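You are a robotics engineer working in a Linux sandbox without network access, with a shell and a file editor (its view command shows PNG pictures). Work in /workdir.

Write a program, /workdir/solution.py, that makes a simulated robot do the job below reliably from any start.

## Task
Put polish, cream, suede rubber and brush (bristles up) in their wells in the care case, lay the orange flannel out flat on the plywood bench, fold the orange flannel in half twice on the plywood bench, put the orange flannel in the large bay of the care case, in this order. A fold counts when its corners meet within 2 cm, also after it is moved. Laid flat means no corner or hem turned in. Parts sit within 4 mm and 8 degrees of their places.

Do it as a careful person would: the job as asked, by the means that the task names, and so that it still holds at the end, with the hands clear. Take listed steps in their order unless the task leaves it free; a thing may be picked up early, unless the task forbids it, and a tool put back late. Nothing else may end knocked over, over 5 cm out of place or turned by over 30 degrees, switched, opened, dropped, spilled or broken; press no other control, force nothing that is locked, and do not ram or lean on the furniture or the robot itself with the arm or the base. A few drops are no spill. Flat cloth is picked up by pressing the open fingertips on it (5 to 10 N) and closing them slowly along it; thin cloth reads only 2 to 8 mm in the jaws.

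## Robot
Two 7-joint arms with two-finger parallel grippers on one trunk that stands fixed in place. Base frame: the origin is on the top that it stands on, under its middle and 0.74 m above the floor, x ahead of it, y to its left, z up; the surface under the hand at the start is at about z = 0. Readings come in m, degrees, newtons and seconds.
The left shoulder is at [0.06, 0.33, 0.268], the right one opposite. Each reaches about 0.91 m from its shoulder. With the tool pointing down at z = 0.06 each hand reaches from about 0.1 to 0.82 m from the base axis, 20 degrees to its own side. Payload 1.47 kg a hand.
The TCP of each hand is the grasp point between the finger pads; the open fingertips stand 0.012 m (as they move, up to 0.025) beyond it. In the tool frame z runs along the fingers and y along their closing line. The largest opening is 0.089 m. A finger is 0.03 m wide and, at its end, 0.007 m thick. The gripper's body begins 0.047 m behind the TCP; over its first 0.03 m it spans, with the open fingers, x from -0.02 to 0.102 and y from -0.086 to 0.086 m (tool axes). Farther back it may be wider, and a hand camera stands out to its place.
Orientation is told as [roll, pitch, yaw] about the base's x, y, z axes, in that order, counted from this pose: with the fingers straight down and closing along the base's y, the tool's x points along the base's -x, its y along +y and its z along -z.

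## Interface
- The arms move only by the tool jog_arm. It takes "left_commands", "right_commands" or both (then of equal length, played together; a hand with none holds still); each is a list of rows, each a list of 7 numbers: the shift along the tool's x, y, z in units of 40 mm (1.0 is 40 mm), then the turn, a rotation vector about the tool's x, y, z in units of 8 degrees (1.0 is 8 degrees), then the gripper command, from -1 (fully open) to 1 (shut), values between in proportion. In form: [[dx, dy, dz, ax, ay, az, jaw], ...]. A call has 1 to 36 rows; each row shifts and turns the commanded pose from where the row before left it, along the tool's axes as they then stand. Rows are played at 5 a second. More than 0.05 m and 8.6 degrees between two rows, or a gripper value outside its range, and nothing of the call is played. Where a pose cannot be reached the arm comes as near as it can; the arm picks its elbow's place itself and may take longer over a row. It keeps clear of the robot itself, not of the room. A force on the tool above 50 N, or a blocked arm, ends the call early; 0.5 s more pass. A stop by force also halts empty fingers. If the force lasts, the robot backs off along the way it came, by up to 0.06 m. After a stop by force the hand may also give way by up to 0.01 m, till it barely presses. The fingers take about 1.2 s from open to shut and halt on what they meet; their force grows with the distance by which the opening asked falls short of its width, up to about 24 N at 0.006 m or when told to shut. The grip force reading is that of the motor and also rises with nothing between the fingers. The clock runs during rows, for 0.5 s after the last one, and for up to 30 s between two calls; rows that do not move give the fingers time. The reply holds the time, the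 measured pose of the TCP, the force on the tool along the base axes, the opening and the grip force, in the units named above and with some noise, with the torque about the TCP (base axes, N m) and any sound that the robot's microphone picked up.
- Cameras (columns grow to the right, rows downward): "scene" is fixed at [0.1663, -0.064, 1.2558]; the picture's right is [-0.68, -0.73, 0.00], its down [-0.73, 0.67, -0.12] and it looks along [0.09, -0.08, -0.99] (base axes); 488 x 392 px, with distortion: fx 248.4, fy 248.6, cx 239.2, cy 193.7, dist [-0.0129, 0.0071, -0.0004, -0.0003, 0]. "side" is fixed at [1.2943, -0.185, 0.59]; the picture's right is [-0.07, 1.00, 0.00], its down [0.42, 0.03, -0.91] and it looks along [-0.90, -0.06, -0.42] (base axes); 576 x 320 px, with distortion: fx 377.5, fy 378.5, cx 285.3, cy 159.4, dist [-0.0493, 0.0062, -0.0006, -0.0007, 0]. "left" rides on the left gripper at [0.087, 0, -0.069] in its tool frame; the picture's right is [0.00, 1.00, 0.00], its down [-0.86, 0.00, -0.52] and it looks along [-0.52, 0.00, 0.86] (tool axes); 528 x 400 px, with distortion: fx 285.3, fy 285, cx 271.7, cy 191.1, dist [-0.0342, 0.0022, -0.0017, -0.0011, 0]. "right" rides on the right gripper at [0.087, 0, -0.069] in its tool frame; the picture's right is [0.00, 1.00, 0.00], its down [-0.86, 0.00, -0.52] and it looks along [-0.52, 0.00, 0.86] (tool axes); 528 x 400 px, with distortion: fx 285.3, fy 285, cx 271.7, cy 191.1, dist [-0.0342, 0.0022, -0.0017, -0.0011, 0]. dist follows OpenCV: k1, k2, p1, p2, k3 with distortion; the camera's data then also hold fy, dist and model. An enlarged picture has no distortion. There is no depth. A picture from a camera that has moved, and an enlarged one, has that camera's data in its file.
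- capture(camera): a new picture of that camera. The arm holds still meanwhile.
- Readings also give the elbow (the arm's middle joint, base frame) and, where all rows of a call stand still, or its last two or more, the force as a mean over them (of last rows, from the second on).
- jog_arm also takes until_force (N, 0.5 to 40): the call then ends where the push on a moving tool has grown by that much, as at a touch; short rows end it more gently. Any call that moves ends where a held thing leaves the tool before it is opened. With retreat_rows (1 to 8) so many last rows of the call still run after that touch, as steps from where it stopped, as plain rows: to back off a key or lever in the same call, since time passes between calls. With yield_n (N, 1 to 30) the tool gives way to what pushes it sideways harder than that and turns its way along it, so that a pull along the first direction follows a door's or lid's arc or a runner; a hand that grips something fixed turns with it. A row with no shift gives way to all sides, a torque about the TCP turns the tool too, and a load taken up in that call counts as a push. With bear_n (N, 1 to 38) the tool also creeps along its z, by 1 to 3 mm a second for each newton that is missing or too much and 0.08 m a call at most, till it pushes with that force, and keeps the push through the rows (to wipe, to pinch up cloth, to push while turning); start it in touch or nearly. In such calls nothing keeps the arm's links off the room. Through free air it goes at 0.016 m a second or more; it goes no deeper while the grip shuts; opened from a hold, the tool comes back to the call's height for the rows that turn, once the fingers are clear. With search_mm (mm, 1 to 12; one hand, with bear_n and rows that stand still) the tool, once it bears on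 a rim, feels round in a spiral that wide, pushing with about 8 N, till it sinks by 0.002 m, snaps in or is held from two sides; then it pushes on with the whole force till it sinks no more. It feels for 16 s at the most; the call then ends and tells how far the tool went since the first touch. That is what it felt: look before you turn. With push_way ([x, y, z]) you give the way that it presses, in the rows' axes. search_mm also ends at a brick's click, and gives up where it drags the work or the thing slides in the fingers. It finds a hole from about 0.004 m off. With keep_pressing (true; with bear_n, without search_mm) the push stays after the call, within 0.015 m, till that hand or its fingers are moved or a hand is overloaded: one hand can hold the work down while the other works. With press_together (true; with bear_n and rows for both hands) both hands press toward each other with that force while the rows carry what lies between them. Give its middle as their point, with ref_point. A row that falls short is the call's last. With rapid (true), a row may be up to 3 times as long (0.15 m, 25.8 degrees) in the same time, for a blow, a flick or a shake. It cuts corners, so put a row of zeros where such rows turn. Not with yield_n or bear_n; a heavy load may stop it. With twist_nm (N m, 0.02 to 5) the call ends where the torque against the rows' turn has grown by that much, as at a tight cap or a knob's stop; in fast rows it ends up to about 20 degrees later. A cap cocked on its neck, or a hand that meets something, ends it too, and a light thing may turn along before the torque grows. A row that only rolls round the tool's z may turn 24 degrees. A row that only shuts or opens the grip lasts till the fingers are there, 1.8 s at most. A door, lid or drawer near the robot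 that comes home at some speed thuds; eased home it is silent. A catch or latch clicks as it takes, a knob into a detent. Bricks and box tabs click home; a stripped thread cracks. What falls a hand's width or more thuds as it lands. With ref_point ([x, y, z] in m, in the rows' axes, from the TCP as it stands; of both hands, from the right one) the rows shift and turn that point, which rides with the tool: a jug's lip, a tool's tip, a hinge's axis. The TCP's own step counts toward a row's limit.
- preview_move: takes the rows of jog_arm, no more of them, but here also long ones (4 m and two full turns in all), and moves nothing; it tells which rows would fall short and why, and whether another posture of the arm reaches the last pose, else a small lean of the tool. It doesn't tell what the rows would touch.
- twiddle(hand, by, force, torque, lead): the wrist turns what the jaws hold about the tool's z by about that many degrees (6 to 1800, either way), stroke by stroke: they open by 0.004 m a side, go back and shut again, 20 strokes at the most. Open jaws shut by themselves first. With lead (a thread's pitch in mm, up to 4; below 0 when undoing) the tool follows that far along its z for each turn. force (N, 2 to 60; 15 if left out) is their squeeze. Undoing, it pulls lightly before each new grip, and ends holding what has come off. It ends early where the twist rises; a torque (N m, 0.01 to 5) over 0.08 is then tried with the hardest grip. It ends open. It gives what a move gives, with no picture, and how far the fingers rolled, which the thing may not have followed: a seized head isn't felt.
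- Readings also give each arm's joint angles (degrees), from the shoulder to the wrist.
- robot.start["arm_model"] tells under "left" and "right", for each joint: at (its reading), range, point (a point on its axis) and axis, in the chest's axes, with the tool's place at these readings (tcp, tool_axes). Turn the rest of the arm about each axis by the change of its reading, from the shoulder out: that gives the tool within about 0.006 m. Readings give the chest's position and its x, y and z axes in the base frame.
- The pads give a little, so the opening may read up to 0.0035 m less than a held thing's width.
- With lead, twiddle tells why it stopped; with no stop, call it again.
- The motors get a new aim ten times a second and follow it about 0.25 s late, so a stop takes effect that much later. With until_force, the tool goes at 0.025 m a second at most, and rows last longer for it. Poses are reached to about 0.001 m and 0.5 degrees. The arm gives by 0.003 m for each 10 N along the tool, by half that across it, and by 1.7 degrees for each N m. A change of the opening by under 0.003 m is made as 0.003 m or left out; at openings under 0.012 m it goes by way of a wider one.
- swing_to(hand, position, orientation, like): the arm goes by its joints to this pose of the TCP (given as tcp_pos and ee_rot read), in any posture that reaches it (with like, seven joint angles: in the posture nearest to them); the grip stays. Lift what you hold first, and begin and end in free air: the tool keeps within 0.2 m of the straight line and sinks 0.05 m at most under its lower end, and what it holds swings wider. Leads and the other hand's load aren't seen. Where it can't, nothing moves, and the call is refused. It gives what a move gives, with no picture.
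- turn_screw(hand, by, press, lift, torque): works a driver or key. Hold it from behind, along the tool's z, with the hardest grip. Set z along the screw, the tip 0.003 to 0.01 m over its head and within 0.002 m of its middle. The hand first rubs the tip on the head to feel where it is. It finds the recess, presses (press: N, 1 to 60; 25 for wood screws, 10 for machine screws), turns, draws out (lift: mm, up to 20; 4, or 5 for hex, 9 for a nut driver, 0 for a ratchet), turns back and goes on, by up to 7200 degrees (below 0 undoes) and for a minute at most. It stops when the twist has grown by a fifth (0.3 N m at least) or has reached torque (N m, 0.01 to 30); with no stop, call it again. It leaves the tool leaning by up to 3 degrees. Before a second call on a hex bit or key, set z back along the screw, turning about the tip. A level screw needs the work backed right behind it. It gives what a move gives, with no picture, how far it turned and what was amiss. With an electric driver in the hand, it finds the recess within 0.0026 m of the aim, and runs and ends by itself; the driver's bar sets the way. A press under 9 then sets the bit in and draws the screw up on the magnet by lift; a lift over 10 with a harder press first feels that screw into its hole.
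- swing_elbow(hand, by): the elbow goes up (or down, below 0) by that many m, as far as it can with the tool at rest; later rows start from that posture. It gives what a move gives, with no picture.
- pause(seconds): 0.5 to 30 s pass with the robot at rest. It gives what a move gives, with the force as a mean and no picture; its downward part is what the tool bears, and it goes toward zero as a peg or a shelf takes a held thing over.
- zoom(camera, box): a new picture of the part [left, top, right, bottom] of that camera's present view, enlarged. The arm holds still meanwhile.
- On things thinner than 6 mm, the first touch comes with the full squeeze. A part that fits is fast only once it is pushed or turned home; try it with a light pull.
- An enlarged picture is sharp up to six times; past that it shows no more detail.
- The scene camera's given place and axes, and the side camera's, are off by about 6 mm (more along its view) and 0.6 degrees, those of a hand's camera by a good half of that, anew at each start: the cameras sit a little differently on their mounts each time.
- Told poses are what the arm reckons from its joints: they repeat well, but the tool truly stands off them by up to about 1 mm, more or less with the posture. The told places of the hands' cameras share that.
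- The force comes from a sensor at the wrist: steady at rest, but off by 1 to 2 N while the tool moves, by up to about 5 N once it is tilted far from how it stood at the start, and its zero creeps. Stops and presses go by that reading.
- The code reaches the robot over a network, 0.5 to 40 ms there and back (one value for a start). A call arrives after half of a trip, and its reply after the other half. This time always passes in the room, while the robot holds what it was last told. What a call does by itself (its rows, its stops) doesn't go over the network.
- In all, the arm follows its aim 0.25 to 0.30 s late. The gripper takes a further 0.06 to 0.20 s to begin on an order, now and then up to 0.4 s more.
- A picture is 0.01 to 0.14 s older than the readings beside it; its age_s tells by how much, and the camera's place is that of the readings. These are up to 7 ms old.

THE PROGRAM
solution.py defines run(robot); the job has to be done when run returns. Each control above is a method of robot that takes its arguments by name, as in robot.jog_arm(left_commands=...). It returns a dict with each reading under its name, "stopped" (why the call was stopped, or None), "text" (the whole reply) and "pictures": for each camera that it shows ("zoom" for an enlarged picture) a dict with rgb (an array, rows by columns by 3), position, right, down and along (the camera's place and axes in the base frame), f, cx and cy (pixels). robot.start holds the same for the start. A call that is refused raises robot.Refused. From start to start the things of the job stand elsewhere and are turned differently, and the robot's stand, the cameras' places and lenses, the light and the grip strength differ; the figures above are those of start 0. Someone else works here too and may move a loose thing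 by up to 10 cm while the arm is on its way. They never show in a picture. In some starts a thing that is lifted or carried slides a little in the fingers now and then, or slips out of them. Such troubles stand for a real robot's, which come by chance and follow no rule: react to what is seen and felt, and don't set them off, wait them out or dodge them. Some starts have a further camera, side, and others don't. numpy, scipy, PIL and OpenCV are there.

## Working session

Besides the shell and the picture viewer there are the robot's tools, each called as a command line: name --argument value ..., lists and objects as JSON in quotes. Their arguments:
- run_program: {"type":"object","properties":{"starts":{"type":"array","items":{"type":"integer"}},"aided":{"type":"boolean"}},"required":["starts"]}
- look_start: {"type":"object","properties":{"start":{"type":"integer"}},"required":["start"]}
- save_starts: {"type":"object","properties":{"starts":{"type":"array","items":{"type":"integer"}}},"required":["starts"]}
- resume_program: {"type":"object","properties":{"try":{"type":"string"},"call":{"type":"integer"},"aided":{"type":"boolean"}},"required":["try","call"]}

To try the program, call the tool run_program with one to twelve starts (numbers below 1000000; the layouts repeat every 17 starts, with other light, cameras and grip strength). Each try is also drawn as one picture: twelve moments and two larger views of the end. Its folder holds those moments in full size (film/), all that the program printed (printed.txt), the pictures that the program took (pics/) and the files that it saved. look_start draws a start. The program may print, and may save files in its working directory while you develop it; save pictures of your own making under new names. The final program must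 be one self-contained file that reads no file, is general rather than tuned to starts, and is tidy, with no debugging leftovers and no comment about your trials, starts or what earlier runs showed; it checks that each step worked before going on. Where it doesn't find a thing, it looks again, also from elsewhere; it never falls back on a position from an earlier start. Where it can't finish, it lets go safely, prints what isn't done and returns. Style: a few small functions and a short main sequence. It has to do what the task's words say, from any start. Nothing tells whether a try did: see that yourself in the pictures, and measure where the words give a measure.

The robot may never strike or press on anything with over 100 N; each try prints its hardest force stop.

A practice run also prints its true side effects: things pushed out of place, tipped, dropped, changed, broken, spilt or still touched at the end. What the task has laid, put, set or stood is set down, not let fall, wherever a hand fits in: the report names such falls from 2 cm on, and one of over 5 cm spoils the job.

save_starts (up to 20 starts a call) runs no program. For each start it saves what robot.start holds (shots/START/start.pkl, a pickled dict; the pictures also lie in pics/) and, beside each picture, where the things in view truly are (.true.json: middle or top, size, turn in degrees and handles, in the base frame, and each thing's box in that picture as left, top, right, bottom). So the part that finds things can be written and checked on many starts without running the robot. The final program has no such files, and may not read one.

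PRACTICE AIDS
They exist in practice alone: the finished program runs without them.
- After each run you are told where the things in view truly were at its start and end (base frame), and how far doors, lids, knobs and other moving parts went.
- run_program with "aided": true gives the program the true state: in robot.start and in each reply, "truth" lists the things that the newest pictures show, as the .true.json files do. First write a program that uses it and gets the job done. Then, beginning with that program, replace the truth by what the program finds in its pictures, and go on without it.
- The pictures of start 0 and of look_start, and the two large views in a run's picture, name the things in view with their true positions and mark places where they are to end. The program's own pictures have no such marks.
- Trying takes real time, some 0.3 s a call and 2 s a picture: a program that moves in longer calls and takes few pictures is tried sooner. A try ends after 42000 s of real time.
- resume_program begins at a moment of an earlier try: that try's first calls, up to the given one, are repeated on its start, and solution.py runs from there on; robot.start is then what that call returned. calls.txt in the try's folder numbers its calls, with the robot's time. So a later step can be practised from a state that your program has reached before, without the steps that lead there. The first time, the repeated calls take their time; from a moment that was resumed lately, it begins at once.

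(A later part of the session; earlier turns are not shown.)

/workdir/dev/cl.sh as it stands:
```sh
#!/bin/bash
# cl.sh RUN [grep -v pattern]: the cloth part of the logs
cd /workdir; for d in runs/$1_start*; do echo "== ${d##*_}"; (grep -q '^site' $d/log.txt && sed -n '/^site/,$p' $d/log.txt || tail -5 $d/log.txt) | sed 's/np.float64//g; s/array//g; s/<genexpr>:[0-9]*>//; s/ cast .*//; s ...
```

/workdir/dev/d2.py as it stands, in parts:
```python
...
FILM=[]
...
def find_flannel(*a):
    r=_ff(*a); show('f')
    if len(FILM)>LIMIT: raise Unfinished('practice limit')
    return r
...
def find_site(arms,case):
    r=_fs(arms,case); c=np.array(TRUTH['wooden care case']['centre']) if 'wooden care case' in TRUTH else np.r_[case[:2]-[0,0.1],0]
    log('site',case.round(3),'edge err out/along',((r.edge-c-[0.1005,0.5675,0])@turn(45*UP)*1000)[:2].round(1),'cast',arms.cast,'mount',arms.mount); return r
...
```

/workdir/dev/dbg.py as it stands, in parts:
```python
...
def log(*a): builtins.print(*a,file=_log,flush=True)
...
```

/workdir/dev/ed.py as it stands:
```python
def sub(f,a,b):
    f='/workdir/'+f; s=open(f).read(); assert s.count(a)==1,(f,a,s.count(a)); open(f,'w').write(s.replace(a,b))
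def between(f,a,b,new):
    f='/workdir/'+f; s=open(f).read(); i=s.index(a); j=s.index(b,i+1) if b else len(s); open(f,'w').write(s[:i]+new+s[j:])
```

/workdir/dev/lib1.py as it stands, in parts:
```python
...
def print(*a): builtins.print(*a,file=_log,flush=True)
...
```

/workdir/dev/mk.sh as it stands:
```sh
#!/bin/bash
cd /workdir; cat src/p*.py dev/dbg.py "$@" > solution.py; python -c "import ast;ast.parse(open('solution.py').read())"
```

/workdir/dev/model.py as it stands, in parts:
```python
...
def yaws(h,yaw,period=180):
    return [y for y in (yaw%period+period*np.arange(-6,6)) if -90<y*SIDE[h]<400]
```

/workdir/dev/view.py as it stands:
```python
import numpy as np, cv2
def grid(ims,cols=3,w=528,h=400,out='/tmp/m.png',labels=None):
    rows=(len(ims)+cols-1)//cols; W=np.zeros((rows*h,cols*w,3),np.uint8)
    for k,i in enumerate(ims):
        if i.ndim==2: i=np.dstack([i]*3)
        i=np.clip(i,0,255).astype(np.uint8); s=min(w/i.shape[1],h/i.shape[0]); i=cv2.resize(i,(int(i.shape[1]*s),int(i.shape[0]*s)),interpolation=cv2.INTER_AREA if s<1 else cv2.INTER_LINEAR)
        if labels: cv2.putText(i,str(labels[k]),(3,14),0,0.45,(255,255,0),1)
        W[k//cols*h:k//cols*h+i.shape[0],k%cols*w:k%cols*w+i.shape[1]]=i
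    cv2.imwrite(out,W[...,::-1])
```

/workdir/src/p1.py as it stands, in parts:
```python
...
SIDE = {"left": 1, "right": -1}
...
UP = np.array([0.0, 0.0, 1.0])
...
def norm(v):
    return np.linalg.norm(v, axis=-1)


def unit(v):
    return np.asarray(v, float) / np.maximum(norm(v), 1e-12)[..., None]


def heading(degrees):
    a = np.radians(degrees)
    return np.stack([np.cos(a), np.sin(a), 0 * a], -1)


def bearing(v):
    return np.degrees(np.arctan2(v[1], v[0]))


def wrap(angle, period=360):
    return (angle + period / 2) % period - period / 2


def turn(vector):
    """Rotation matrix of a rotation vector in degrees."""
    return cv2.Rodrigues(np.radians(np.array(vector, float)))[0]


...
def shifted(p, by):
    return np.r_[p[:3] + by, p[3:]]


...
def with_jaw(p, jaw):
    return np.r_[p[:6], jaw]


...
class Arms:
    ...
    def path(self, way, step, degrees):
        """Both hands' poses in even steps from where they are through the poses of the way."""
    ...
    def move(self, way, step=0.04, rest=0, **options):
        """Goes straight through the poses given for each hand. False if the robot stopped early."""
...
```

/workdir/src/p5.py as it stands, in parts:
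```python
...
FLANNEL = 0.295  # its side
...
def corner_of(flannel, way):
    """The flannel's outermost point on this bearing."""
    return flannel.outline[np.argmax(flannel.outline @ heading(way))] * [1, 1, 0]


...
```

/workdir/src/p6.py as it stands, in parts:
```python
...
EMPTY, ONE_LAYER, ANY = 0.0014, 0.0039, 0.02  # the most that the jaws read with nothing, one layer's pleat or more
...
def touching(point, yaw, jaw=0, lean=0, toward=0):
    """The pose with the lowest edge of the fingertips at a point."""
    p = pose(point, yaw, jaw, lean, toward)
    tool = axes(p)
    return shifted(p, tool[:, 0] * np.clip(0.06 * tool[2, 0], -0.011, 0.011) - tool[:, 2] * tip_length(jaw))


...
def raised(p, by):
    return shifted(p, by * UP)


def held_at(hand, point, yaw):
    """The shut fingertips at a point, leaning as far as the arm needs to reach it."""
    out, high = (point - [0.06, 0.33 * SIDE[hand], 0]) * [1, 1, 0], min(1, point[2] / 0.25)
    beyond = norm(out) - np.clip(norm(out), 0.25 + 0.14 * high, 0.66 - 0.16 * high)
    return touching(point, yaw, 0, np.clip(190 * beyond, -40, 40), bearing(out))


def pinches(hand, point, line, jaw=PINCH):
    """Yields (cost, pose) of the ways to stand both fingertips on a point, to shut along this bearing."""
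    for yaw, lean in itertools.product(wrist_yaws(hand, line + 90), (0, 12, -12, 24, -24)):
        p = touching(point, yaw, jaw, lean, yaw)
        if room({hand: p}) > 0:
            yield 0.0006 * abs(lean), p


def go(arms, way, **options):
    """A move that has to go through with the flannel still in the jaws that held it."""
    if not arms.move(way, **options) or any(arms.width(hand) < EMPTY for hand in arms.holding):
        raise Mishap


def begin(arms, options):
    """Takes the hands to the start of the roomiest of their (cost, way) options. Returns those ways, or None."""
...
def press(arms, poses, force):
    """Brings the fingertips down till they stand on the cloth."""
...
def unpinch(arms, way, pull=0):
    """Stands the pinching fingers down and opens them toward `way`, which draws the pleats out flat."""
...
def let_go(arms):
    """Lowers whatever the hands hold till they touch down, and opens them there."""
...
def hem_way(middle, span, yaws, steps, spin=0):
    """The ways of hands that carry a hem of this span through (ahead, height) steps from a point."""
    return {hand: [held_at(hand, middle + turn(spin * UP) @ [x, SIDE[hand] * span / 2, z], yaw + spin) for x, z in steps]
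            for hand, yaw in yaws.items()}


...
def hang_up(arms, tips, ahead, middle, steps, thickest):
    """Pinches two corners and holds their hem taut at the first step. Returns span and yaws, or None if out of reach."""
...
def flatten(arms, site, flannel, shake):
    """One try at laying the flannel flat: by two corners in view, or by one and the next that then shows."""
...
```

```bash
cd /workdir; dev/cl.sh 043 '^   (low|span)' | head -150
```

```text
== start0
site [ 0.441 -0.059  0.282] edge err out/along [-1.2 -3.6]
#0 f t259 [207,175] dent 64 [] open 0.28 g [98,110] z [1,1,9,5]
flatten False
   pinched {'l': 0.0024}
#1 k t290 [306,206] dent 110 [] open 0.49 g [135,136] z [1,2,1,1]
   seconds [2,8,0,0]
   pinched {'r': 0.0015}
#2 f t346 [313,231] dent 118 [] open 0.55 g [86,181] z [1,2,1,4]
flatten False
  MISHAP t374 flatten:1235>spread:1186>hang_up:1161>pinch:1521>pinch:1109>go:1068 [0.0012,0.0024]
#3 f t388 [298,246] dent 113 [] open 0.55 g [84,188] z [1,2,1,2]
flatten False
  SHORT t 413.7 right [   0.5284    0.0838    0.0628 -270.2009    0.1982   -0.5007    0.    ] [-0.0026 -0.0013 -0.0064  0.0009 -0.2982  0.501   0.    
   pinched {'l': 0.0027,'r': 0.0027}
#4 f t452 [289,275] dent 154 [] open 0.60 g [90,184] z [1,3,1,2]
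flatten False
   pinched {'l': 0.0015,'r': 0.0024}
#5 f t507 [296,295] dent 28 [] open 0.96 g [256,267] z [1,4,6,1]
flatten True
   pinched {'l': 0.002}
#6 f t550 [219,190] dent 55 [] open 0.35 g [60,101] z [1,1,1,1]
flatten False
   pinched {'l': 0.0027}
#7 k t588 [308,176] dent 76 [] open 0.43 g [83,101] z [1,2,1,6]
   seconds [2,0,0]
   pinched {'r': 0.0024}
#8 f t638 [295,293] dent 17 [] open 0.95 g [263,273] z [10,1,1,26]
flatten False
   pinched {'l': 0.0024,'r': 0.0027}
#9 f t702 [300,293] dent 20 [] open 0.98 g [270,289] z [2,1,1,3]
flatten False
   pinched {'l': 0.0024,'r': 0.0024}
#10 f t761 [300,295] dent 21 [] open 1.00 g [268,290] z [1,1,1,3]
flatten False
   pinched {'l': 0.0024,'r': 0.0024}
#11 f t828 [299,295] dent 20 [] open 0.99 g [266,290] z [2,2,1,3]
flatten True
   pinched {'l': 0.0024}
#12 f t872 [179,177] dent 62 [] open 0.28 g [23,38] z [33,20,4,24]
flatten False
   no plan {'left': 6}
   again {'l': 0.0343} {'l': 0.0083,'r': 0.0024}
   again {'l': 0.0337} {'l': 0.006,'r': 0.0024}
   pinched {'l': 0.0048}
#13 k t938 [272,156] dent 50 [] open 0.32 g [26,92] z [1,6,6,31]
   seconds [5,12,0,0]
   again {'r': 0.0337} {'l': 0.0083,'r': 0.0077}
   pinched {'r': 0.0036}
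#14 f t1013 [261,163] dent 68 [] open 0.36 g [23,76] z [1,4,18,27]
flatten False
   pinched {'l': 0.0027}
#15 k t1049 [290,139] dent 75 [] open 0.35 g [69,100] z [1,1,1,1]
   seconds [6,0,0]
   pinched {'r': 0.0015}
#16 f t1100 [293,285] dent 40 [] open 0.88 g [237,244] z [1,1,8,1]
flatten False
   pinched {'l': 0.0027,'r': 0.002}
#17 f t1162 [299,287] dent 40 [] open 0.90 g [235,246] z [1,1,18,1]
flatten False
   again {'l': 0.034,'r': 0.034} {'l': 0.0012,'r': 0.0}
   again {'r': 0.0337} {'l': 0.002,'r': 0.0}
  MISHAP t1207 flatten:1235>spread:1186>hang_up:1161>pinch:1521>pinch:1108 [0.002,0.0]
#18 f t1220 [302,280] dent 37 [] open 0.91 g [245,252] z [1,1,4,1]
flatten True
   pinched {'l': 0.0024}
#19 f t1264 [175,162] dent 39 [] open 0.27 g [25,28] z [7,17,1,28]
flatten False
   again {'l': 0.034} {'l': 0.0088,'r': 0.0}
   again {'l': 0.0337} {'l': 0.0,'r': 0.0}
   pinched {'l': 0.0027}
#20 k t1341 [292,155] dent 55 [] open 0.39 g [16,61] z [3,13,6,1]
   seconds [3,6,0,0]
   pinched {'r': 0.0024}
#21 f t1392 [299,161] dent 31 [] open 0.49 top-low [[-19,-16,9],[54,29,17]]
flatten False
   again {'l': 0.0337} {'l': 0.0053,'r': 0.0024}
   again {'l': 0.034} {'l': 0.0,'r': 0.0024}
   pinched {'l': 0.0024,'r': 0.0024}
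#22 f t1480 [305,215] dent 37 [] open 0.68 g [146,151] z [1,19,3,3]
flatten False
   again {'r': 0.0343} {'l': 0.0024,'r': 0.01}
   again {'r': 0.034} {'l': 0.0024,'r': 0.006}
  MISHAP t1544 flatten:1235>spread:1186>hang_up:1161>pinch:1521>pinch:1109>go:1068 [0.0024,0.0012]
#23 f t1559 [299,218] dent 28 [] open 0.70 g [153,176] z [2,19,5,3]
flatten False
   again {'l': 0.034,'r': 0.0337} {'l': 0.0071,'r': 0.0083}
   again {'l': 0.0337,'r': 0.0343} {'l': 0.0071,'r': 0.0041}
   pinched {'l': 0.0024,'r': 0.0024}
#24 f t1649 [296,292] dent 18 [] open 0.95 g [263,272] z [16,20,2,7]
END t1652 open 0.95 g [263,272] z [16,20,2,7]
== start1
site [ 0.392 -0.11   0.269] edge err out/along [0.1 6. ]
#0 f t363 [226,157] dent 62 [] open 0.26 g [95,114] z [13,1,1,2]
flatten False
   pinched {'l': 0.0023}
#1 k t395 [284,245] dent 83 [] open 0.52 g [152,168] z [1,4,1,1]
   seconds [0,0,0]
   pinched {'r': 0.0023}
#2 f t443 [299,298] dent 18 [] open 0.97 g [279,290] z [1,2,1,3]
flatten False
  POSTURE right [0.27 0.04 0.14] [ 60.   0.   0. 133.  -0.  47. -34.] [32.8,0.3,27.4,133.1,-0.2,46.8,-33.5]
   pinched {'l': 0.0023,'r': 0.0023}
#3 f t501 [300,297] dent 20 [] open 0.95 g [281,287] z [1,1,1,3]
flatten False
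   pinched {'l': 0.0023,'r': 0.0023}
#4 f t557 [303,278] dent 32 [] open 0.91 g [245,256] z [1,1,1,1]
flatten False
   pinched {'l': 0.0023,'r': 0.0023}
#5 f t617 [308,251] dent 16 [] open 0.82 g [209,236] z [1,9,1,7]
flatten True
   pinched {'l': 0.0023}
#6 f t658 [201,179] dent 49 [] open 0.30 g [48,52] z [1,1,6,1]
flatten False
   pinched {'l': 0.0023}
#7 k t698 [328,195] dent 93 [] open 0.48 g [132,132] z [10,1,1,12]
   seconds [10,0,0]
   again {'r': 0.034} {'l': 0.0023,'r': 0.0}
   again {'r': 0.0337} {'l': 0.0023,'r': 0.0}
   pinched {'r': 0.0023}
#8 f t790 [297,283] dent 121 [] open 0.70 g [93,218] z [1,1,1,27]
flatten False
  POSTURE left [0.49 0.2  0.14] [ 17.   3.   0. 130.   0.  47. -53.] [32.2,2.9,-15.1,130.0,1.1,47.4,-53.9]
   again {'l': 0.034} {'l': 0.0,'r': 0.0023}
   pinched {'l': 0.002}
#9 k t845 [345,136] dent 62 [] open 0.40 g [29,132] z [1,1,1,5]
   seconds [0,0]
   pinched {'r': 0.0029}
#10 f t893 [344,188] dent 105 [] open 0.47 g [82,126] z [1,1,13,1]
flatten False
   no plan {'left': 8}
   pinched {'l': 0.0023}
#11 k t932 [258,131] dent 42 [] open 0.29 g [25,29] z [1,3,6,13]
   seconds [2,7,0,0]
   again {'r': 0.034} {'l': 0.0023,'r': 0.004}
   again {'r': 0.034} {'l': 0.0023,'r': 0.0043}
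   pinched {'r': 0.004}
#12 f t1006 [308,197] dent 88 [] open 0.47 g [16,152] z [1,13,6,1]
flatten False
   again {'r': 0.0344} {'l': 0.0023,'r': 0.0085}
   again {'r': 0.0344} {'l': 0.0023,'r': 0.0088}
   pinched {'l': 0.0023,'r': 0.0043}
#13 f t1096 [335,229] dent 75 [] open 0.66 g [93,201] z [24,3,1,1]
flatten True
   pinched {'l': 0.0023}
#14 f t1141 [242,175] dent 62 [] open 0.34 g [55,77] z [14,9,11,13]
flatten False
   again {'l': 0.0344} {'l': 0.0,'r': 0.0043}
   pinched {'l': 0.002}
#15 k t1191 [296,137] dent 88 [] open 0.30 g [49,54] z [26,23,3,11]
```

```bash
cd /workdir; cat > /tmp/g.py <<'E'
import sys,glob,cv2; sys.path.insert(0,'/workdir/dev')
from view import grid
F=[]
for a in sys.argv[3:]:
    run,nums=a.split(':'); F+=['/workdir/runs/%s/f%02d.jpg'%(run,int(n)) for n in nums.split(',')]
w=int(sys.argv[2]); grid([cv2.imread(f)[...,::-1] for f in F],int(sys.argv[1]),w,w)
E
cp /tmp/g.py dev/g.py; python dev/g.py 4 330 043_start0:1,2,3,4,5,8,10,11 043_start1:2,3,4,5; dev/cl.sh 043 '^   (low|span|again|seconds)|flatten' | sed -n '/start4/,$p' | head -30
```

```text
== start4
site [ 0.392 -0.06   0.019] edge err out/along [-1.6 -4.7]
#0 f t278 [194,188] dent 56 [] open 0.33 g [97,112] z [1,2,23,3]
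   pinched {'l': 0.0029}
#1 k t314 [270,195] dent 99 [] open 0.38 g [115,148] z [1,1,1,1]
   pinched {'r': 0.002}
#2 f t369 [296,284] dent 12 [] open 0.92 g [245,276] z [1,3,1,2]
   pinched {'l': 0.0023,'r': 0.0029}
#3 f t437 [305,295] dent 11 [0] open 0.98 g [285,290] z [1,1,1,2]
fold_once 
  SHORT t 468.5 right [   0.5009    0.0547    0.0613 -271.2024    0.2811   -0.9061    0.    ] [-0.0026 -0.0013 -0.0068  0.002  -0.1895  0.5041  0.    
   pinched {'l': 0.0029,'r': 0.0029}
#4 f t509 [305,144] dent 10 [1] open 0.47 top-low [[3,0,4],[-3,3,2]]
fold_again 
#5 f t530 [305,143] dent 9 [1] open 0.48 top-low [[3,-1,11],[-1,4,2]]
#6 f t548 [303,143] dent 9 [1] open 0.48 top-low [[4,0,10],[0,4,2]]
   faces 0.0023 [0.7 0.3 1.8]
#7 f t577 [158,151] dent 11 [2] open 0.26 g 14 z [9,1,3,1]
put_in_bay 
#8 f t602 [158,152] dent 14 [] open 0.26 g 15 z [8,1,3,-3]
  MISHAP t602 put_in_bay:1352>slide_to_edge:1306 [0.0888,0.0396]
#9 f t624 [158,152] dent 14 [] open 0.26 g 15 z [8,1,3,-3]
   pinched {'l': 0.002}
#10 f t669 [280,177] dent 56 [] open 0.44 g [89,178] z [24,1,1,1]
   pinched {'l': 0.0036,'r': 0.0023}
#11 f t741 [287,262] dent 171 [] open 0.47 g [86,206] z [1,1,7,5]
   pinched {'l': 0.0023}
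#12 k t776 [275,239] dent 97 [] open 0.55 g [78,140] z [3,1,3,1]
   pinched {'r': 0.0023}
#13 f t831 [298,294] dent 39 [] open 0.87 g [187,281] z [16,1,1,1]
```

View /tmp/m.png

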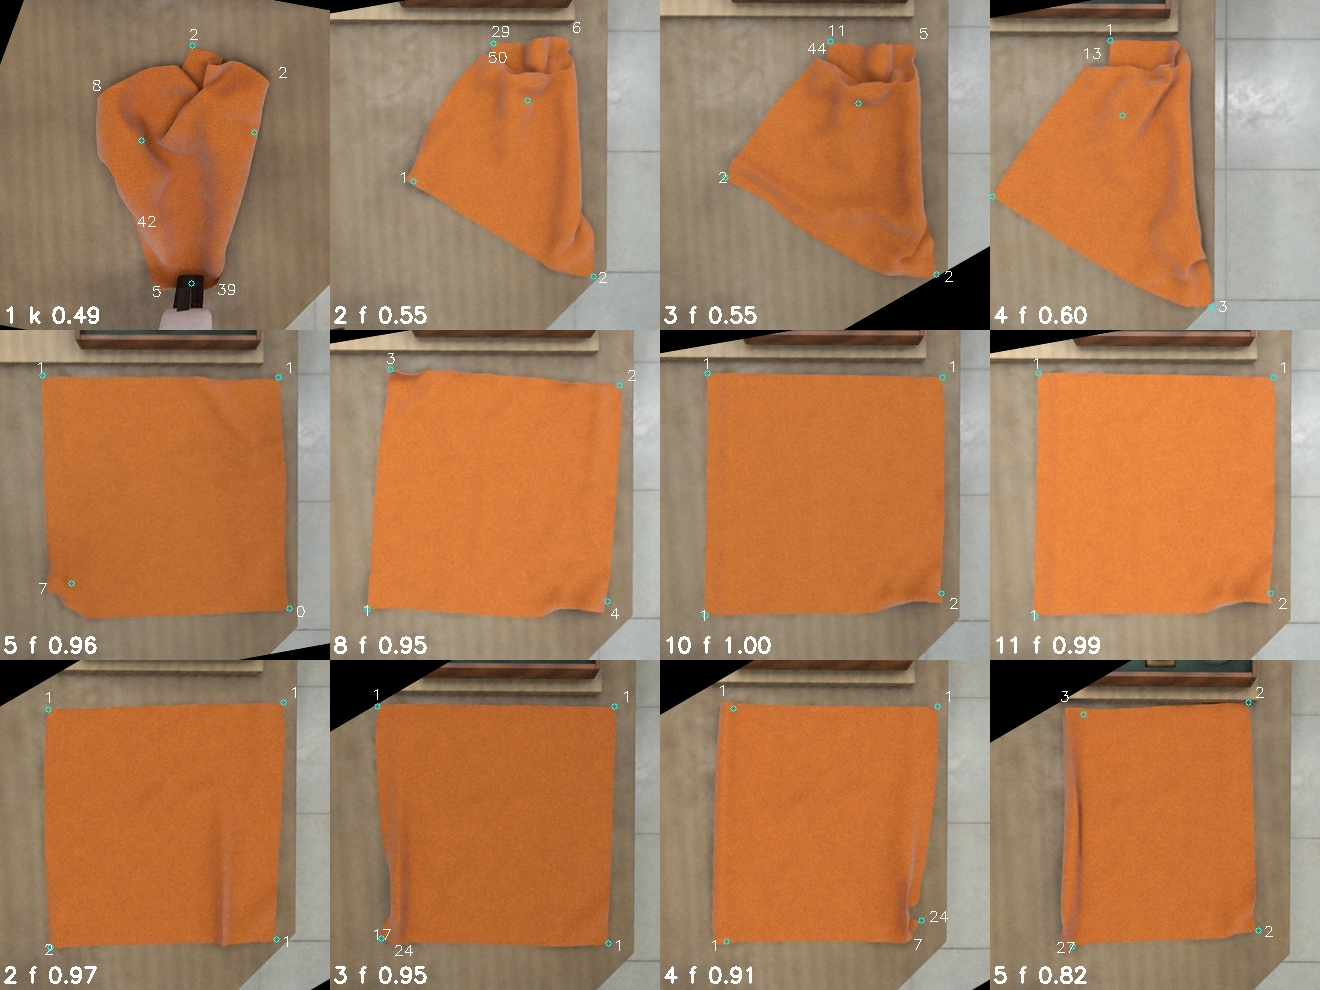

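```bash
cd /workdir; for s in 0 1 4; do stat -c '%y %n' runs/043_start$s/{calls.txt,film.png,f00.jpg,f20.jpg}; done; grep -h span runs/043_start0/log.txt | tr -d '\n'; echo; grep -h span runs/043_start1/log.txt | tr -d '\n'; echo; grep -h '^site' runs/04[23]*/log.txt | cut -c1-420 | tail -2; head -3 runs/043_start4/calls.txt | cut -c1-200; ls runs/043_start4 | head -20 | tr '\n' ' '; python - <<'E'
import pickle,numpy as np
np.set_printoptions(precision=1,suppress=True)
for n in ('04f','06f','07f','08f'):
    p,t,m=pickle.load(open(f'/workdir/runs/043_start4/top_{n}.pkl','rb')); C=np.array(t['own_corners'])*1e3
    R=np.array([[.707,.707,0],[-.707,.707,0],[0,0,1]]); print(n,((C-[492.5,407.5,0])@R.T).round().tolist())
print(t)
E
```

```text
1970-01-01 00:00:00.000000000 +0000 runs/043_start0/calls.txt
1970-01-01 00:00:00.000000000 +0000 runs/043_start0/film.png
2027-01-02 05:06:45.727372330 +0000 runs/043_start0/f00.jpg
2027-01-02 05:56:50.476595682 +0000 runs/043_start0/f20.jpg
1970-01-01 00:00:00.000000000 +0000 runs/043_start1/calls.txt
1970-01-01 00:00:00.000000000 +0000 runs/043_start1/film.png
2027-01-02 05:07:57.113555499 +0000 runs/043_start1/f00.jpg
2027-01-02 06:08:27.185450787 +0000 runs/043_start1/f20.jpg
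1970-01-01 00:00:00.000000000 +0000 runs/043_start4/calls.txt
1970-01-01 00:00:00.000000000 +0000 runs/043_start4/film.png
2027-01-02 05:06:45.279999507 +0000 runs/043_start4/f00.jpg
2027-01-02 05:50:24.049691318 +0000 runs/043_start4/f20.jpg
   span 0.263   span 0.281   span 0.263   span 0.218   span 0.269   span 0.269   span 0.275   span 0.216   span 0.226   span 0.257   span 0.241   span 0.263   span 0.269
   span 0.234   span 0.275   span 0.251   span 0.281   span 0.281   span 0.239   span 0.237   span 0.275   span 0.233   span 0.240   span 0.281   span 0.245   span 0.268   span 0.245
site [ 0.392 -0.11   0.269] edge err out/along [0.1 6. ] cast {'left': array([0.024 , 0.0325, 0.    ]), 'right': array([0.0059, 0.0145, 0.    ])} mount {'left': array([ 0.0014, -0.0006, -0.0003,  0.3464, -0.0441,  0.2573]), 'right': array([ 0.004 ,  0.0004,  0.0038,  0.0395, -0.0877, -0.0681])}
site [ 0.392 -0.06   0.019] edge err out/along [-1.6 -4.7] cast {'left': array([ 0.0325, -0.0013,  0.    ]), 'right': array([ 0.0378, -0.0195,  0.    ])} mount {'left': array([-0.0023, -0.0025,  0.0036,  0.1332, -0.1381,  0.0084]), 'right': array([ 0.0008, -0.0016, -0.0049,  0.0939,  0.1556, -0.0925])}
1 4.1 s swing_to
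2 5.6 s swing_to
3 5.7 s capture
calls.txt f00.jpg f01.jpg f02.jpg f03.jpg f04.jpg f05.jpg f06.jpg f07.jpg f08.jpg f09.jpg f10.jpg f11.jpg f12.jpg f13.jpg f14.jpg f15.jpg f16.jpg f17.jpg f18.jpg 04f [[-46.0, -7.0, 1.0], [-239.0, -227.0, 1.0], [-239.0, -223.0, 3.0], [-44.0, -9.0, 5.0]]
06f [[17.0, -73.0, -6.0], [-274.0, -71.0, 1.0], [-271.0, -68.0, 3.0], [20.0, -76.0, 4.0]]
07f [[-281.0, -71.0, 9.0], [-279.0, -72.0, 1.0], [-285.0, -62.0, 3.0], [-289.0, -75.0, 1.0]]
08f [[8.0, 64.0, 8.0], [8.0, 62.0, 1.0], [15.0, 52.0, 3.0], [17.0, 66.0, -3.0]]
{'name': 'orange flannel', 'centre': [0.456, 0.365, 0.006], 'corners': [[0.458, 0.466, -0.003], [0.355, 0.365, 0.005], [0.464, 0.267, 0.019], [0.558, 0.366, 0.005]], 'top_z': 0.024, 'own_corners': [[0.453, 0.459, 0.008], [0.455, 0.457, 0.001], [0.466, 0.455, 0.003], [0.458, 0.466, -0.003]], 'lies_open': 0.26}
```

```bash
cd /workdir; python - <<'E'
import sys; sys.path.insert(0,'dev')
from ed import *
between('src/p6.py','def held_at','def pinches','''def held_at(hand, point, yaw, lean=np.zeros(3)):
    """The shut fingertips at a point, with a lean (a level vector, in degrees) and what more the arm needs."""
    out, high = (point - [0.06, 0.33 * SIDE[hand], 0]) * [1, 1, 0], min(1, point[2] / 0.25)
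    beyond = norm(out) - np.clip(norm(out), 0.25 + 0.14 * high, 0.66 - 0.16 * high)
    lean = lean + np.clip(190 * beyond, -40, 40) * unit(out)
    return touching(point, yaw, 0, norm(lean), bearing(lean))


''')
between('src/p6.py','def hem_way','def stretch','''def hem_way(middle, span, yaws, steps, spin=0):
    """The ways of hands that carry a hem of this span through (ahead, height, lean) steps from a point."""
    return {hand: [held_at(hand, middle + turn(spin * UP) @ [x, SIDE[hand] * span / 2, z], yaw + spin,
                           sum(lean) * heading(spin)) for x, z, *lean in steps] for hand, yaw in yaws.items()}


''')
E
cat > dev/t1.py <<'E'
NS=[0]; VAR=['A']
def snap(arms,tag):
    ims=[arms.robot.zoom(camera=h,box=[150,140,390,320])['pictures']['zoom']['rgb'] for h in SIDE]
    im=np.hstack([cv2.resize(i,(240,180),interpolation=cv2.INTER_AREA) for i in ims]); cv2.putText(im,tag,(3,170),0,0.6,(255,255,255),2)
    cv2.imwrite('s%02d_%s.jpg'%(len(FILM),tag),im[...,::-1])
BASE=[(-0.10, 0.325), (-0.15, 0.285), (-0.155, 0.25), (-0.10, 0.215), (-0.03, 0.16)]
def spread(arms, site, left, right):
    ahead = 1 if abs(wrap(right.into + 90 - bearing(left.at - right.at))) > 90 else -1
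    v=VAR[0]; e=site.edge[0]+0.0545-site.place[0]
    if v=='B':
        steps=[(x+0.07,z) for x,z in BASE]+[(e-0.02,0.07),(e+0.03,0.02),(e+0.04,-0.015)]
    else:
        tail={'A':[(0.04,0.07,20),(0.072,0.036,30),(0.072,0.022,30),(0.064,0.008,30),(0.064,0.005,0)],
              'C':[(0.05,0.07,0),(0.088,0.036,0),(0.088,0.03,0),(0.07,0.009,0),(0.066,0.005,0)]}[v]
        steps=[(ahead*x,z,ahead*sum(l)) for x,z,*l in BASE+tail]
    hung = hang_up(arms, {"left": left, "right": right}, ahead, site.place, steps, ANY)
    if not hung: return False
    log('   variant',v,ahead)
    go(arms, hem_way(site.place, *hung, steps[1:7]), step=0.018); snap(arms,'0air')
    go(arms, hem_way(site.place, *hung, steps[7:]), step=0.01); snap(arms,'1down')
    if v!='B':
        unpinch(arms, np.array([ahead, 0, 0]), 0.04); return True
    arms.holding.clear()
    arms.move({h:[with_jaw(arms.at[h],j) for j in (0.01,0.02,0.03,0.04)] for h in SIDE},rest=2)
    arms.move({h:[shifted(arms.at[h],[0.01,0,0.02]),shifted(arms.at[h],[0.01,0,0.08])] for h in SIDE},step=0.015); snap(arms,'2open')
    f=find_flannel(arms,site.case,site.place+[0.08,0,0])
    near={h:corner_of(f,135*s)+0.035*heading(-45*s) for h,s in SIDE.items()}
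    back=site.place[0]-FLANNEL/2+0.025-np.mean([p[0] for p in near.values()])
    ways=begin(arms,{h:[(c,[raised(p,0.08),p,shifted(p,[back,0.006*SIDE[h],0])]) for c,p in pinches(h,near[h],0,0.01)] for h in SIDE})
    if ways:
        press(arms,{h:w[1] for h,w in ways.items()},4)
        arms.move({h:shifted(arms.at[h],w[2][:3]-w[1][:3]) for h,w in ways.items()},step=0.012,rest=2,bear_n=4)
        arms.move({h:raised(arms.at[h],0.05) for h in SIDE},step=0.015)
    return True
def pack_flannel(arms, case):
    site=find_site(arms,case); o=int(arms.robot.start['pictures']['left']['f']*10)
    for k in range(9):
        f=find_flannel(arms,case,site.place); VAR[0]='ABC'[(k+o)%3]
        try: flatten(arms,site,f,False)
        except Mishap: let_go(arms)
    find_flannel(arms,case,site.place)
LIMIT=30
E
dev/mk.sh dev/d2.py dev/t1.py
```

```text
(no output)
```

run_program --starts '[1,4,8,10]' --aided true

```text
start 1: the program ran to its end; ended at 1057 s after 680 calls; force stops 0; side effects: none; picture: runs/044_start1/film.png
truly, at the start (base frame, m): red polish tin middle [0.222, -0.365, 0.025], turned 90.0 degrees; blue cream jar middle [0.134, -0.107, 0.021], turned 119.0 degrees; shoe brush middle [0.153, -0.213, 0.026], turned 161.0 degrees; grey suede rubber middle [0.153, 0.005, 0.012], turned 36.0 degrees; orange flannel middle [0.257, 0.154, 0.018], its own corners [[0.348, 0.184, 0.013], [0.241, 0.222, 0.001], [0.165, 0.089, 0.001], [0.339, 0.09, 0.002]], 26% lying open; plywood bench top [0.152, -0.26, 0.0], turned 90.0 degrees; large bay of the care case top [0.392, -0.282, 0.017], turned 90.0 degrees; wooden care case middle [0.392, -0.21, 0.027], turned 90.0 degrees; care kit board middle [0.337, -0.21, 0.006], turned 90.0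 degrees
truly, at the end (base frame, m): red polish tin middle [0.452, -0.142, 0.03], turned 112.0 degrees; blue cream jar middle [0.452, -0.076, 0.038], turned 124.0 degrees; shoe brush middle [0.384, -0.109, 0.033], turned -90.0 degrees; grey suede rubber middle [0.321, -0.11, 0.029], turned 90.0 degrees; orange flannel middle [0.456, 0.146, 0.007], its own corners [[0.491, 0.295, 0.001], [0.368, 0.301, 0.001], [0.32, 0.01, 0.002], [0.549, 0.013, 0.001]], 65% lying open; plywood bench top [0.152, -0.26, 0.0], turned 90.0 degrees; large bay of the care case top [0.392, -0.283, 0.017], turned 90.0 degrees; near heel margin middle [0.166, 0.623, 0.186], turned to 77.1 degrees (shut 0.0, open 80.0); near waist margin middle [0.17, 0.676, 0.186], turned to 75.9 degrees (shut 0.0, open 80.0); far heel margin middle [0.108, 0.623, 0.186], turned to 74.5 degrees (shut 0.0, open 80.0); near ball margin middle [0.176, 0.729, 0.187], turned to 77.9 degrees (shut 0.0, open 80.0); far waist margin middle [0.104, 0.676, 0.186], turned to 74.1 degrees (shut 0.0, open 80.0); far ball margin middle [0.1, 0.729, 0.186], turned to 76.6 degrees (shut 0.0, open 80.0)
truly, parts that move: near heel margin turns from 0 (shut) to 80 (open) degrees: 77.1 at the start, 77.1 to 77.1 on the way, 77.1 at the end; near waist margin turns from 0 (shut) to 80 (open) degrees: 75.9 at the start, 75.9 to 75.9 on the way, 75.9 at the end; far heel margin turns from 0 (shut) to 80 (open) degrees: 74.5 at the start, 74.5 to 74.5 on the way, 74.5 at the end; near ball margin turns from 0 (shut) to 80 (open) degrees: 77.9 at the start, 77.9 to 77.9 on the way, 77.9 at the end; far waist margin turns from 0 (shut) to 80 (open) degrees: 74.1 at the start, 74.1 to 74.1 on the way, 74.1 at the end; far ball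 margin turns from 0 (shut) to 80 (open) degrees: 76.6 at the start, 76.6 to 76.6 on the way, 76.6 at the end

start 4: the program ran to its end; ended at 1055 s after 682 calls; force stops 0; side effects: none; picture: runs/044_start4/film.png
truly, at the start (base frame, m): red polish tin middle [0.222, -0.315, 0.025], turned 90.0 degrees; blue cream jar middle [0.148, 0.053, 0.021], turned -117.0 degrees; shoe brush middle [0.222, -0.195, 0.028], turned 90.0 degrees; grey suede rubber middle [0.155, -0.044, 0.021], turned 163.0 degrees; orange flannel middle [0.32, 0.152, 0.016], its own corners [[0.392, 0.196, 0.001], [0.285, 0.228, 0.002], [0.223, 0.127, 0.023], [0.443, 0.113, 0.003]], 33% lying open; plywood bench top [0.152, -0.21, 0.0], turned 90.0 degrees; large bay of the care case top [0.392, -0.232, 0.017], turned 90.0 degrees; wooden care case middle [0.392, -0.16, 0.027], turned 90.0 degrees; care kit board middle [0.337, -0.16, 0.006], turned 90.0 degrees
truly, at the end (base frame, m): red polish tin middle [0.453, -0.092, 0.03], turned 34.0 degrees; blue cream jar middle [0.452, -0.026, 0.038], turned -110.0 degrees; shoe brush middle [0.385, -0.061, 0.033], turned 90.0 degrees; grey suede rubber middle [0.322, -0.06, 0.029], turned -90.0 degrees; orange flannel middle [0.361, 0.185, 0.002], its own corners [[0.24, 0.038, 0.001], [0.446, 0.038, 0.001], [0.446, 0.331, 0.002], [0.241, 0.328, 0.001]], 79% lying open; plywood bench top [0.152, -0.21, 0.0], turned 90.0 degrees; large bay of the care case top [0.392, -0.232, 0.017], turned 90.0 degrees; near heel margin middle [0.166, 0.673, 0.186], turned to 77.1 degrees (shut 0.0, open 80.0); near waist margin middle [0.17, 0.726, 0.186], turned to 75.9 degrees (shut 0.0, open 80.0); far heel margin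 middle [0.108, 0.673, 0.186], turned to 74.5 degrees (shut 0.0, open 80.0); near ball margin middle [0.176, 0.779, 0.187], turned to 77.9 degrees (shut 0.0, open 80.0); far waist margin middle [0.104, 0.726, 0.186], turned to 74.1 degrees (shut 0.0, open 80.0); far ball margin middle [0.1, 0.779, 0.186], turned to 76.6 degrees (shut 0.0, open 80.0)
truly, parts that move: near heel margin turns from 0 (shut) to 80 (open) degrees: 77.1 at the start, 77.1 to 77.1 on the way, 77.1 at the end; near waist margin turns from 0 (shut) to 80 (open) degrees: 75.9 at the start, 75.9 to 75.9 on the way, 75.9 at the end; far heel margin turns from 0 (shut) to 80 (open) degrees: 74.5 at the start, 74.5 to 74.5 on the way, 74.5 at the end; near ball margin turns from 0 (shut) to 80 (open) degrees: 77.9 at the start, 77.9 to 77.9 on the way, 77.9 at the end; far waist margin turns from 0 (shut) to 80 (open) degrees: 74.1 at the start, 74.1 to 74.1 on the way, 74.1 at the end; far ball margin turns from 0 (shut) to 80 (open) degrees: 76.6 at the start, 76.6 to 76.6 on the way, 76.6 at the end

start 8: the program ran to its end; ended at 532 s after 452 calls; force stops 0; side effects: none; picture: runs/044_start8/film.png
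truly, at the start (base frame, m): red polish tin middle [0.222, -0.315, 0.025], turned 90.0 degrees; blue cream jar middle [0.194, -0.041, 0.033], turned 144.0 degrees; shoe brush middle [0.222, -0.195, 0.028], turned 90.0 degrees; grey suede rubber middle [0.158, -0.124, 0.021], turned -170.0 degrees; orange flannel middle [0.305, 0.166, 0.017], its own corners [[0.391, 0.169, 0.007], [0.304, 0.236, 0.002], [0.202, 0.164, 0.006], [0.347, 0.075, 0.005]], 29% lying open; plywood bench top [0.152, -0.21, 0.0], turned 90.0 degrees; large bay of the care case top [0.392, -0.232, 0.017], turned 90.0 degrees; wooden care case middle [0.392, -0.16, 0.027], turned 90.0 degrees; care kit board middle [0.337, -0.16, 0.006], turned 90.0 degrees
truly, at the end (base frame, m): red polish tin middle [0.452, -0.092, 0.03], turned 106.0 degrees; blue cream jar middle [0.384, -0.222, 0.037], turned 107.0 degrees; shoe brush middle [0.222, -0.195, 0.028], turned 90.0 degrees; grey suede rubber middle [0.158, -0.124, 0.021], turned -170.0 degrees; orange flannel middle [0.305, 0.166, 0.017], its own corners [[0.391, 0.169, 0.007], [0.304, 0.236, 0.002], [0.202, 0.164, 0.006], [0.347, 0.075, 0.005]], 29% lying open; plywood bench top [0.152, -0.21, 0.0], turned 90.0 degrees; large bay of the care case top [0.392, -0.233, 0.017], turned 90.0 degrees; near heel margin middle [0.166, 0.673, 0.186], turned to 77.1 degrees (shut 0.0, open 80.0); near waist margin middle [0.17, 0.726, 0.186], turned to 75.9 degrees (shut 0.0, open 80.0); far heel margin middle [0.108, 0.673, 0.186], turned to 74.5 degrees (shut 0.0, open 80.0)
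truly, parts that move: near heel margin turns from 0 (shut) to 80 (open) degrees: 77.1 at the start, 77.1 to 77.1 on the way, 77.1 at the end; near waist margin turns from 0 (shut) to 80 (open) degrees: 75.9 at the start, 75.9 to 75.9 on the way, 75.9 at the end; far heel margin turns from 0 (shut) to 80 (open) degrees: 74.5 at the start, 74.5 to 74.5 on the way, 74.5 at the end
Not finished: the cream is not in its well

start 10: the program ran to its end; ended at 1133 s after 693 calls; force stops 0; side effects: none; picture: runs/044_start10/film.png
truly, at the start (base frame, m): red polish tin middle [0.222, -0.315, 0.025], turned 90.0 degrees; blue cream jar middle [0.209, 0.079, 0.02], turned -178.0 degrees; shoe brush middle [0.222, -0.195, 0.028], turned 90.0 degrees; grey suede rubber middle [0.153, -0.123, 0.02], turned -165.0 degrees; orange flannel middle [0.304, 0.206, 0.018], its own corners [[0.373, 0.253, 0.001], [0.268, 0.269, 0.002], [0.21, 0.138, 0.001], [0.411, 0.174, 0.004]], 32% lying open; large bay of the care case top [0.392, -0.233, 0.017], turned 90.0 degrees; wooden care case middle [0.392, -0.16, 0.027], turned 90.0 degrees; care kit board middle [0.337, -0.16, 0.006], turned 90.0 degrees
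truly, at the end (base frame, m): red polish tin middle [0.457, -0.091, 0.03], turned 117.0 degrees; blue cream jar middle [0.461, -0.028, 0.038], turned -163.0 degrees; shoe brush middle [0.392, -0.059, 0.033], turned 87.0 degrees; grey suede rubber middle [0.33, -0.055, 0.029], turned -92.0 degrees; orange flannel middle [0.359, 0.201, 0.003], its own corners [[0.496, 0.05, 0.004], [0.237, 0.058, 0.001], [0.241, 0.348, 0.001], [0.485, 0.334, 0.012]], 86% lying open; plywood bench top [0.152, -0.21, 0.0], turned 90.0 degrees; large bay of the care case top [0.392, -0.23, 0.017], turned 88.0 degrees; near waist margin middle [0.17, 0.726, 0.186], turned to 75.9 degrees (shut 0.0, open 80.0)
truly, parts that move: near waist margin turns from 0 (shut) to 80 (open) degrees: 75.9 at the start, 75.9 to 75.9 on the way, 75.9 at the end
```

```bash
cd /workdir; dev/cl.sh 044 '^   (low|again|seconds|pinched)|flatten F|SHORT|POSTURE| k t' | tr '\n' ' ' | sed 's/#/\n#/g; s/==/\n==/g; s/  */ /g'
```

```text
== start1 site [ 0.392 -0.11 0.278] edge err out/along [0.3 5.6] 
#0 f t366 [226,157] dent 61 [] open 0.26 g [95,114] z [13,1,1,2] MISHAP t419 flatten:1237>trail:1206>pinch:1522>pinch:1109 [0.0,0.0887] 
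#1 f t430 [201,179] dent 71 [] open 0.28 g [96,119] z [10,1,1,2] STOP t 467.2 stopped in row 17 (left hand): the held thing left the tool; the commanded pose is now the measured jog_arm {} [[65.7,-7.6,-21.3,94.7, MISHAP t467 flatten:1237>trail:1207>go:1069 [0.0,0.0887] 
#2 f t494 [145,127] dent 40 [] open 0.17 g [11,21] z [1,10,15,1] span 0.257 variant C 1 
#4 f t584 [266,256] dent 110 [] open 0.55 g [18,184] z [14,1,2,1] span 0.237 variant A -1 
#6 f t673 [298,285] dent 22 [] open 0.89 g [261,266] z [13,1,11,1] span 0.257 variant B 1 
#7 f t731 [295,207] dent 9 [] open 0.70 g [224,225] z [-85,1,12,-86] 
#8 f t760 [301,298] dent 7 [0] open 0.99 g [290,291] z [6,2,7,1] span 0.251 variant C 1 
#9 f t821 [302,279] dent 14 [] open 0.92 g [274,279] z [5,1,7,1] span 0.281 variant A -1 
#10 f t892 [304,242] dent 16 [] open 0.78 g [196,208] z [1,1,1,2] STOP t 961.5 stopped in row 4 (right hand): the held thing left the tool; the commanded pose is now the measured jog_arm {} [[8.6,-3.6,-1.6,154.7,- MISHAP t962 flatten:1236>spread:1558>hang_up:1162>pinch:1522>pinch:1110>go:1069 [0.0023,0.0] 
#11 f t976 [300,234] dent 13 [] open 0.76 g [191,204] z [1,1,1,2] span 0.245 variant C 1 
#12 f t1054 [300,238] dent 47 [] open 0.65 g [123,229] z [1,1,2,1] END t1057 open 0.65 g [123,229] z [1,1,2,1] 
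== start10 site [ 0.399 -0.059 -2.498] edge err out/along [-4.4 8.4] 
#0 f t319 [225,179] dent 79 [] open 0.32 g [88,106] z [1,2,1,4] no plan {'left': 1,'right': 10} span 0.183 variant A -1 
#2 f t427 [283,175] dent 85 [] open 0.43 g [38,122] z [4,1,5,1] STOP t 508.9 stopped in row 4 (left hand): the held thing left the tool; the commanded pose is now the measured o jog_arm {} [[15.7,-17.4,-24.2,153. MISHAP t509 flatten:1239>spread:1558>hang_up:1165>go:1069 [0.0,0.0028] 
#4 f t527 [323,132] dent 55 [] open 0.34 g [32,120] z [1,1,1,2] MISHAP t567 flatten:1237>trail:1207>go:1069 [0.0008,0.04] 
#5 f t595 [140,136] dent 30 [] open 0.17 g [41,50] z [18,5,1,1] no plan {'left': 1,'right': 10} span 0.164 variant A -1 
#7 f t701 [275,272] dent 36 [] open 0.75 g [173,234] z [1,1,23,1] span 0.251 variant B -1 
#8 f t765 [299,191] dent 25 [] open 0.64 g [222,228] z [-98,19,11,-100] 
#9 f t797 [298,297] dent 18 [] open 0.98 g [280,283] z [3,17,13,8] span 0.245 variant C 1 
#10 f t876 [298,259] dent 32 [] open 0.81 g [230,253] z [15,15,13,7] span 0.281 variant A -1 
#11 f t951 [303,232] dent 22 [] open 0.73 g [205,231] z [3,9,9,11] span 0.245 variant B 1 
#12 f t1024 [298,206] dent 17 [] open 0.71 g [221,236] z [-87,12,1,-87] no travel t 1045.3 {'left': [0.41,0.25,0.39,60.0,-17.32,10.0]} 
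#13 f t1056 [300,297] dent 17 [] open 0.99 g [280,285] z [4,11,1,9] span 0.257 variant C -1 
#14 f t1130 [302,259] dent 19 [] open 0.86 g [245,259] z [4,1,1,12] END t1133 open 0.86 g [245,259] z [4,1,1,12] 
== start4 site [ 0.392 -0.06 0.033] edge err out/along [-1.7 -4.3] 
#0 f t327 [194,188] dent 56 [] open 0.33 g [97,112] z [1,2,23,3] no plan {'left': 1,'right': 10} span 0.223 variant A -1 
#2 f t415 [292,275] dent 69 [] open 0.77 g [187,270] z [1,28,1,1] span 0.238 variant B 1 
#3 f t481 [296,209] dent 10 [] open 0.71 g [223,224] z [1,-86,-87,2] 
#4 f t513 [300,300] dent 11 [0] open 1.00 g [288,292] z [1,3,1,4] span 0.251 variant C 1 
#5 f t576 [299,291] dent 19 [] open 0.98 g [283,285] z [1,-17,1,4] span 0.281 variant A -1 
#6 f t646 [300,294] dent 16 [] open 0.95 g [278,287] z [15,1,1,2] span 0.263 variant B 1 
#7 f t728 [300,207] dent 15 [] open 0.72 g [224,228] z [1,-102,-85,4] 
#8 f t760 [303,299] dent 8 [0] open 1.00 g [295,296] z [1,3,1,4] span 0.263 variant C 1 
#9 f t830 [304,263] dent 23 [] open 0.85 g [210,231] z [1,1,1,1] span 0.275 variant A -1 
#10 f t899 [303,238] dent 37 [] open 0.73 g [204,223] z [1,2,1,1] span 0.257 variant B 1 
#11 f t955 [299,210] dent 10 [] open 0.72 g [221,226] z [1,-87,-86,1] 
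#12 f t984 [301,299] dent 9 [0] open 1.00 g [291,293] z [1,1,1,1] span 0.281 variant C -1 
#13 f t1053 [307,238] dent 11 [] open 0.79 g [205,206] z [1,1,2,1] END t1055 open 0.79 g [205,206] z [1,1,2,1] 
== start8 still_there t=506 True pick t=511 (True,0.0393) release at [ 0.3817 -0.223 0.0578] [-0.1 0.5 -0.2] 0.0393 measure_part t=530 ('cream',([0.382,-0.223,0.036],85,[-1.6,-0.6,-1.1,90])) END t532 open 0.29 g [104,110] z [7,2,6,5] 
```

```bash
cd /workdir; python - <<'E'
import sys,glob,cv2,numpy as np; sys.path.insert(0,'dev')
from view import grid
F=['044_start1/f07','044_start1/f08','044_start10/f09','044_start10/f13','044_start4/f04','044_start4/f13']
a=np.hstack([cv2.resize(cv2.imread('runs/%s.jpg'%f),(240,240)) for f in F])
S=[sorted(glob.glob('runs/%s_*.jpg'%s))[:2] for s in ('044_start1/s09','044_start1/s10','044_start4/s09')]
b=np.vstack([np.hstack([cv2.imread(s[i]) for s in S]) for i in range(2)])
cv2.imwrite('/tmp/m.png',np.vstack([a,b]))
E
sed 's/np.float64//g' runs/044_start8/log.txt | grep -v still_there | cut -c1-170 | sed -n '1,32p'
```

```text
measure_part t=56 ('polish', ([0.222, -0.315, 0.024], 0, [0.4, -0.2, -0.5, 0]))
measure_part t=63 ('cream', ([0.194, -0.04, 0.033], 0, [-0.0, 0.5, 0.0, 0]))
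measure_part t=74 ('rubber', ([0.158, -0.124, 0.019], 21, [0.0, -0.1, -2.3, 22]))
  no outline brush 1
  no outline brush 2
measure_part t=82 ('brush', None)
  no travel t 88.1 {'left': [0.23, -0.2, 0.17, 140.0, 5.14, 6.13]}
  no travel t 88.1 {'left': [0.21, -0.2, 0.17, 0.0, -0.0, -8.0]}
  POSTURE right [ 0.31 -0.27  0.14] [  -8.    0.    0.  139.   23.   85. -160.] [-23.3, 0.4, 15.1, 138.7, 23.1, 84.9, -159.7]
measure_part t=96 ('brush', ([0.222, -0.195, 0.028], 0, [-0.4, 0.0, 0.0, 0]))
  no travel t 103.5 {'left': [0.22, -0.32, 0.12, 89.98, -0.0, 0.0]}
  no travel t 103.5 {'left': [0.22, -0.32, 0.12, 134.98, -0.0, 0.0]}
  no travel t 103.5 {'left': [0.22, -0.32, 0.12, 44.98, -0.0, 0.0]}
  no travel t 103.5 {'left': [0.22, -0.32, 0.12, 224.98, -0.0, 0.0]}
  no travel t 103.5 {'left': [0.22, -0.32, 0.12, 179.98, -0.0, 0.0]}
  no travel t 103.5 {'left': [0.22, -0.32, 0.12, -45.02, -0.0, 0.0]}
  no travel t 103.5 {'left': [0.22, -0.32, 0.12, 67.48, -0.0, 0.0]}
  no travel t 103.5 {'left': [0.22, -0.32, 0.12, 247.48, -0.0, 0.0]}
  no travel t 103.5 {'left': [0.22, -0.32, 0.12, 112.48, -0.0, 0.0]}
  no travel t 103.5 {'left': [0.22, -0.32, 0.12, 157.48, -0.0, 0.0]}
  no travel t 103.5 {'left': [0.22, -0.32, 0.12, 202.48, -0.0, 0.0]}
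approach t=108 left [0.22, -0.32, 0.05, 67.48, -12.93, 5.36] [ 83. -14.   2.] of 20
pick t=114 (True, 0.054)
case_still_at t=117 (np.True_, np.True_)
  release at [ 0.4519 -0.0941  0.0563] [0.8 0.  1. ] 0.054
measure_part t=132 ('polish', ([0.452, -0.092, 0.03], 0, [0.3, -0.3, -0.5, 0]))
approach t=143 right [0.19, -0.04, 0.06, -93.51, 0.0, -0.0] [-90.   0.  -0.] of 20
pick t=148 (True, 0.0393)
  STOP t 150.0 stopped in row 9 (right hand): the held thing left the tool; the commanded pose is now the measured  jog_arm {} [[-21.3, -14.7, -1.2, 133.7, -0.5, 61.0, -2
  release at [ 0.3117 -0.0332  0.1148] [-0.4  0.1  0.4] 0.0
  no outline cream 3
  no outline cream 4
```

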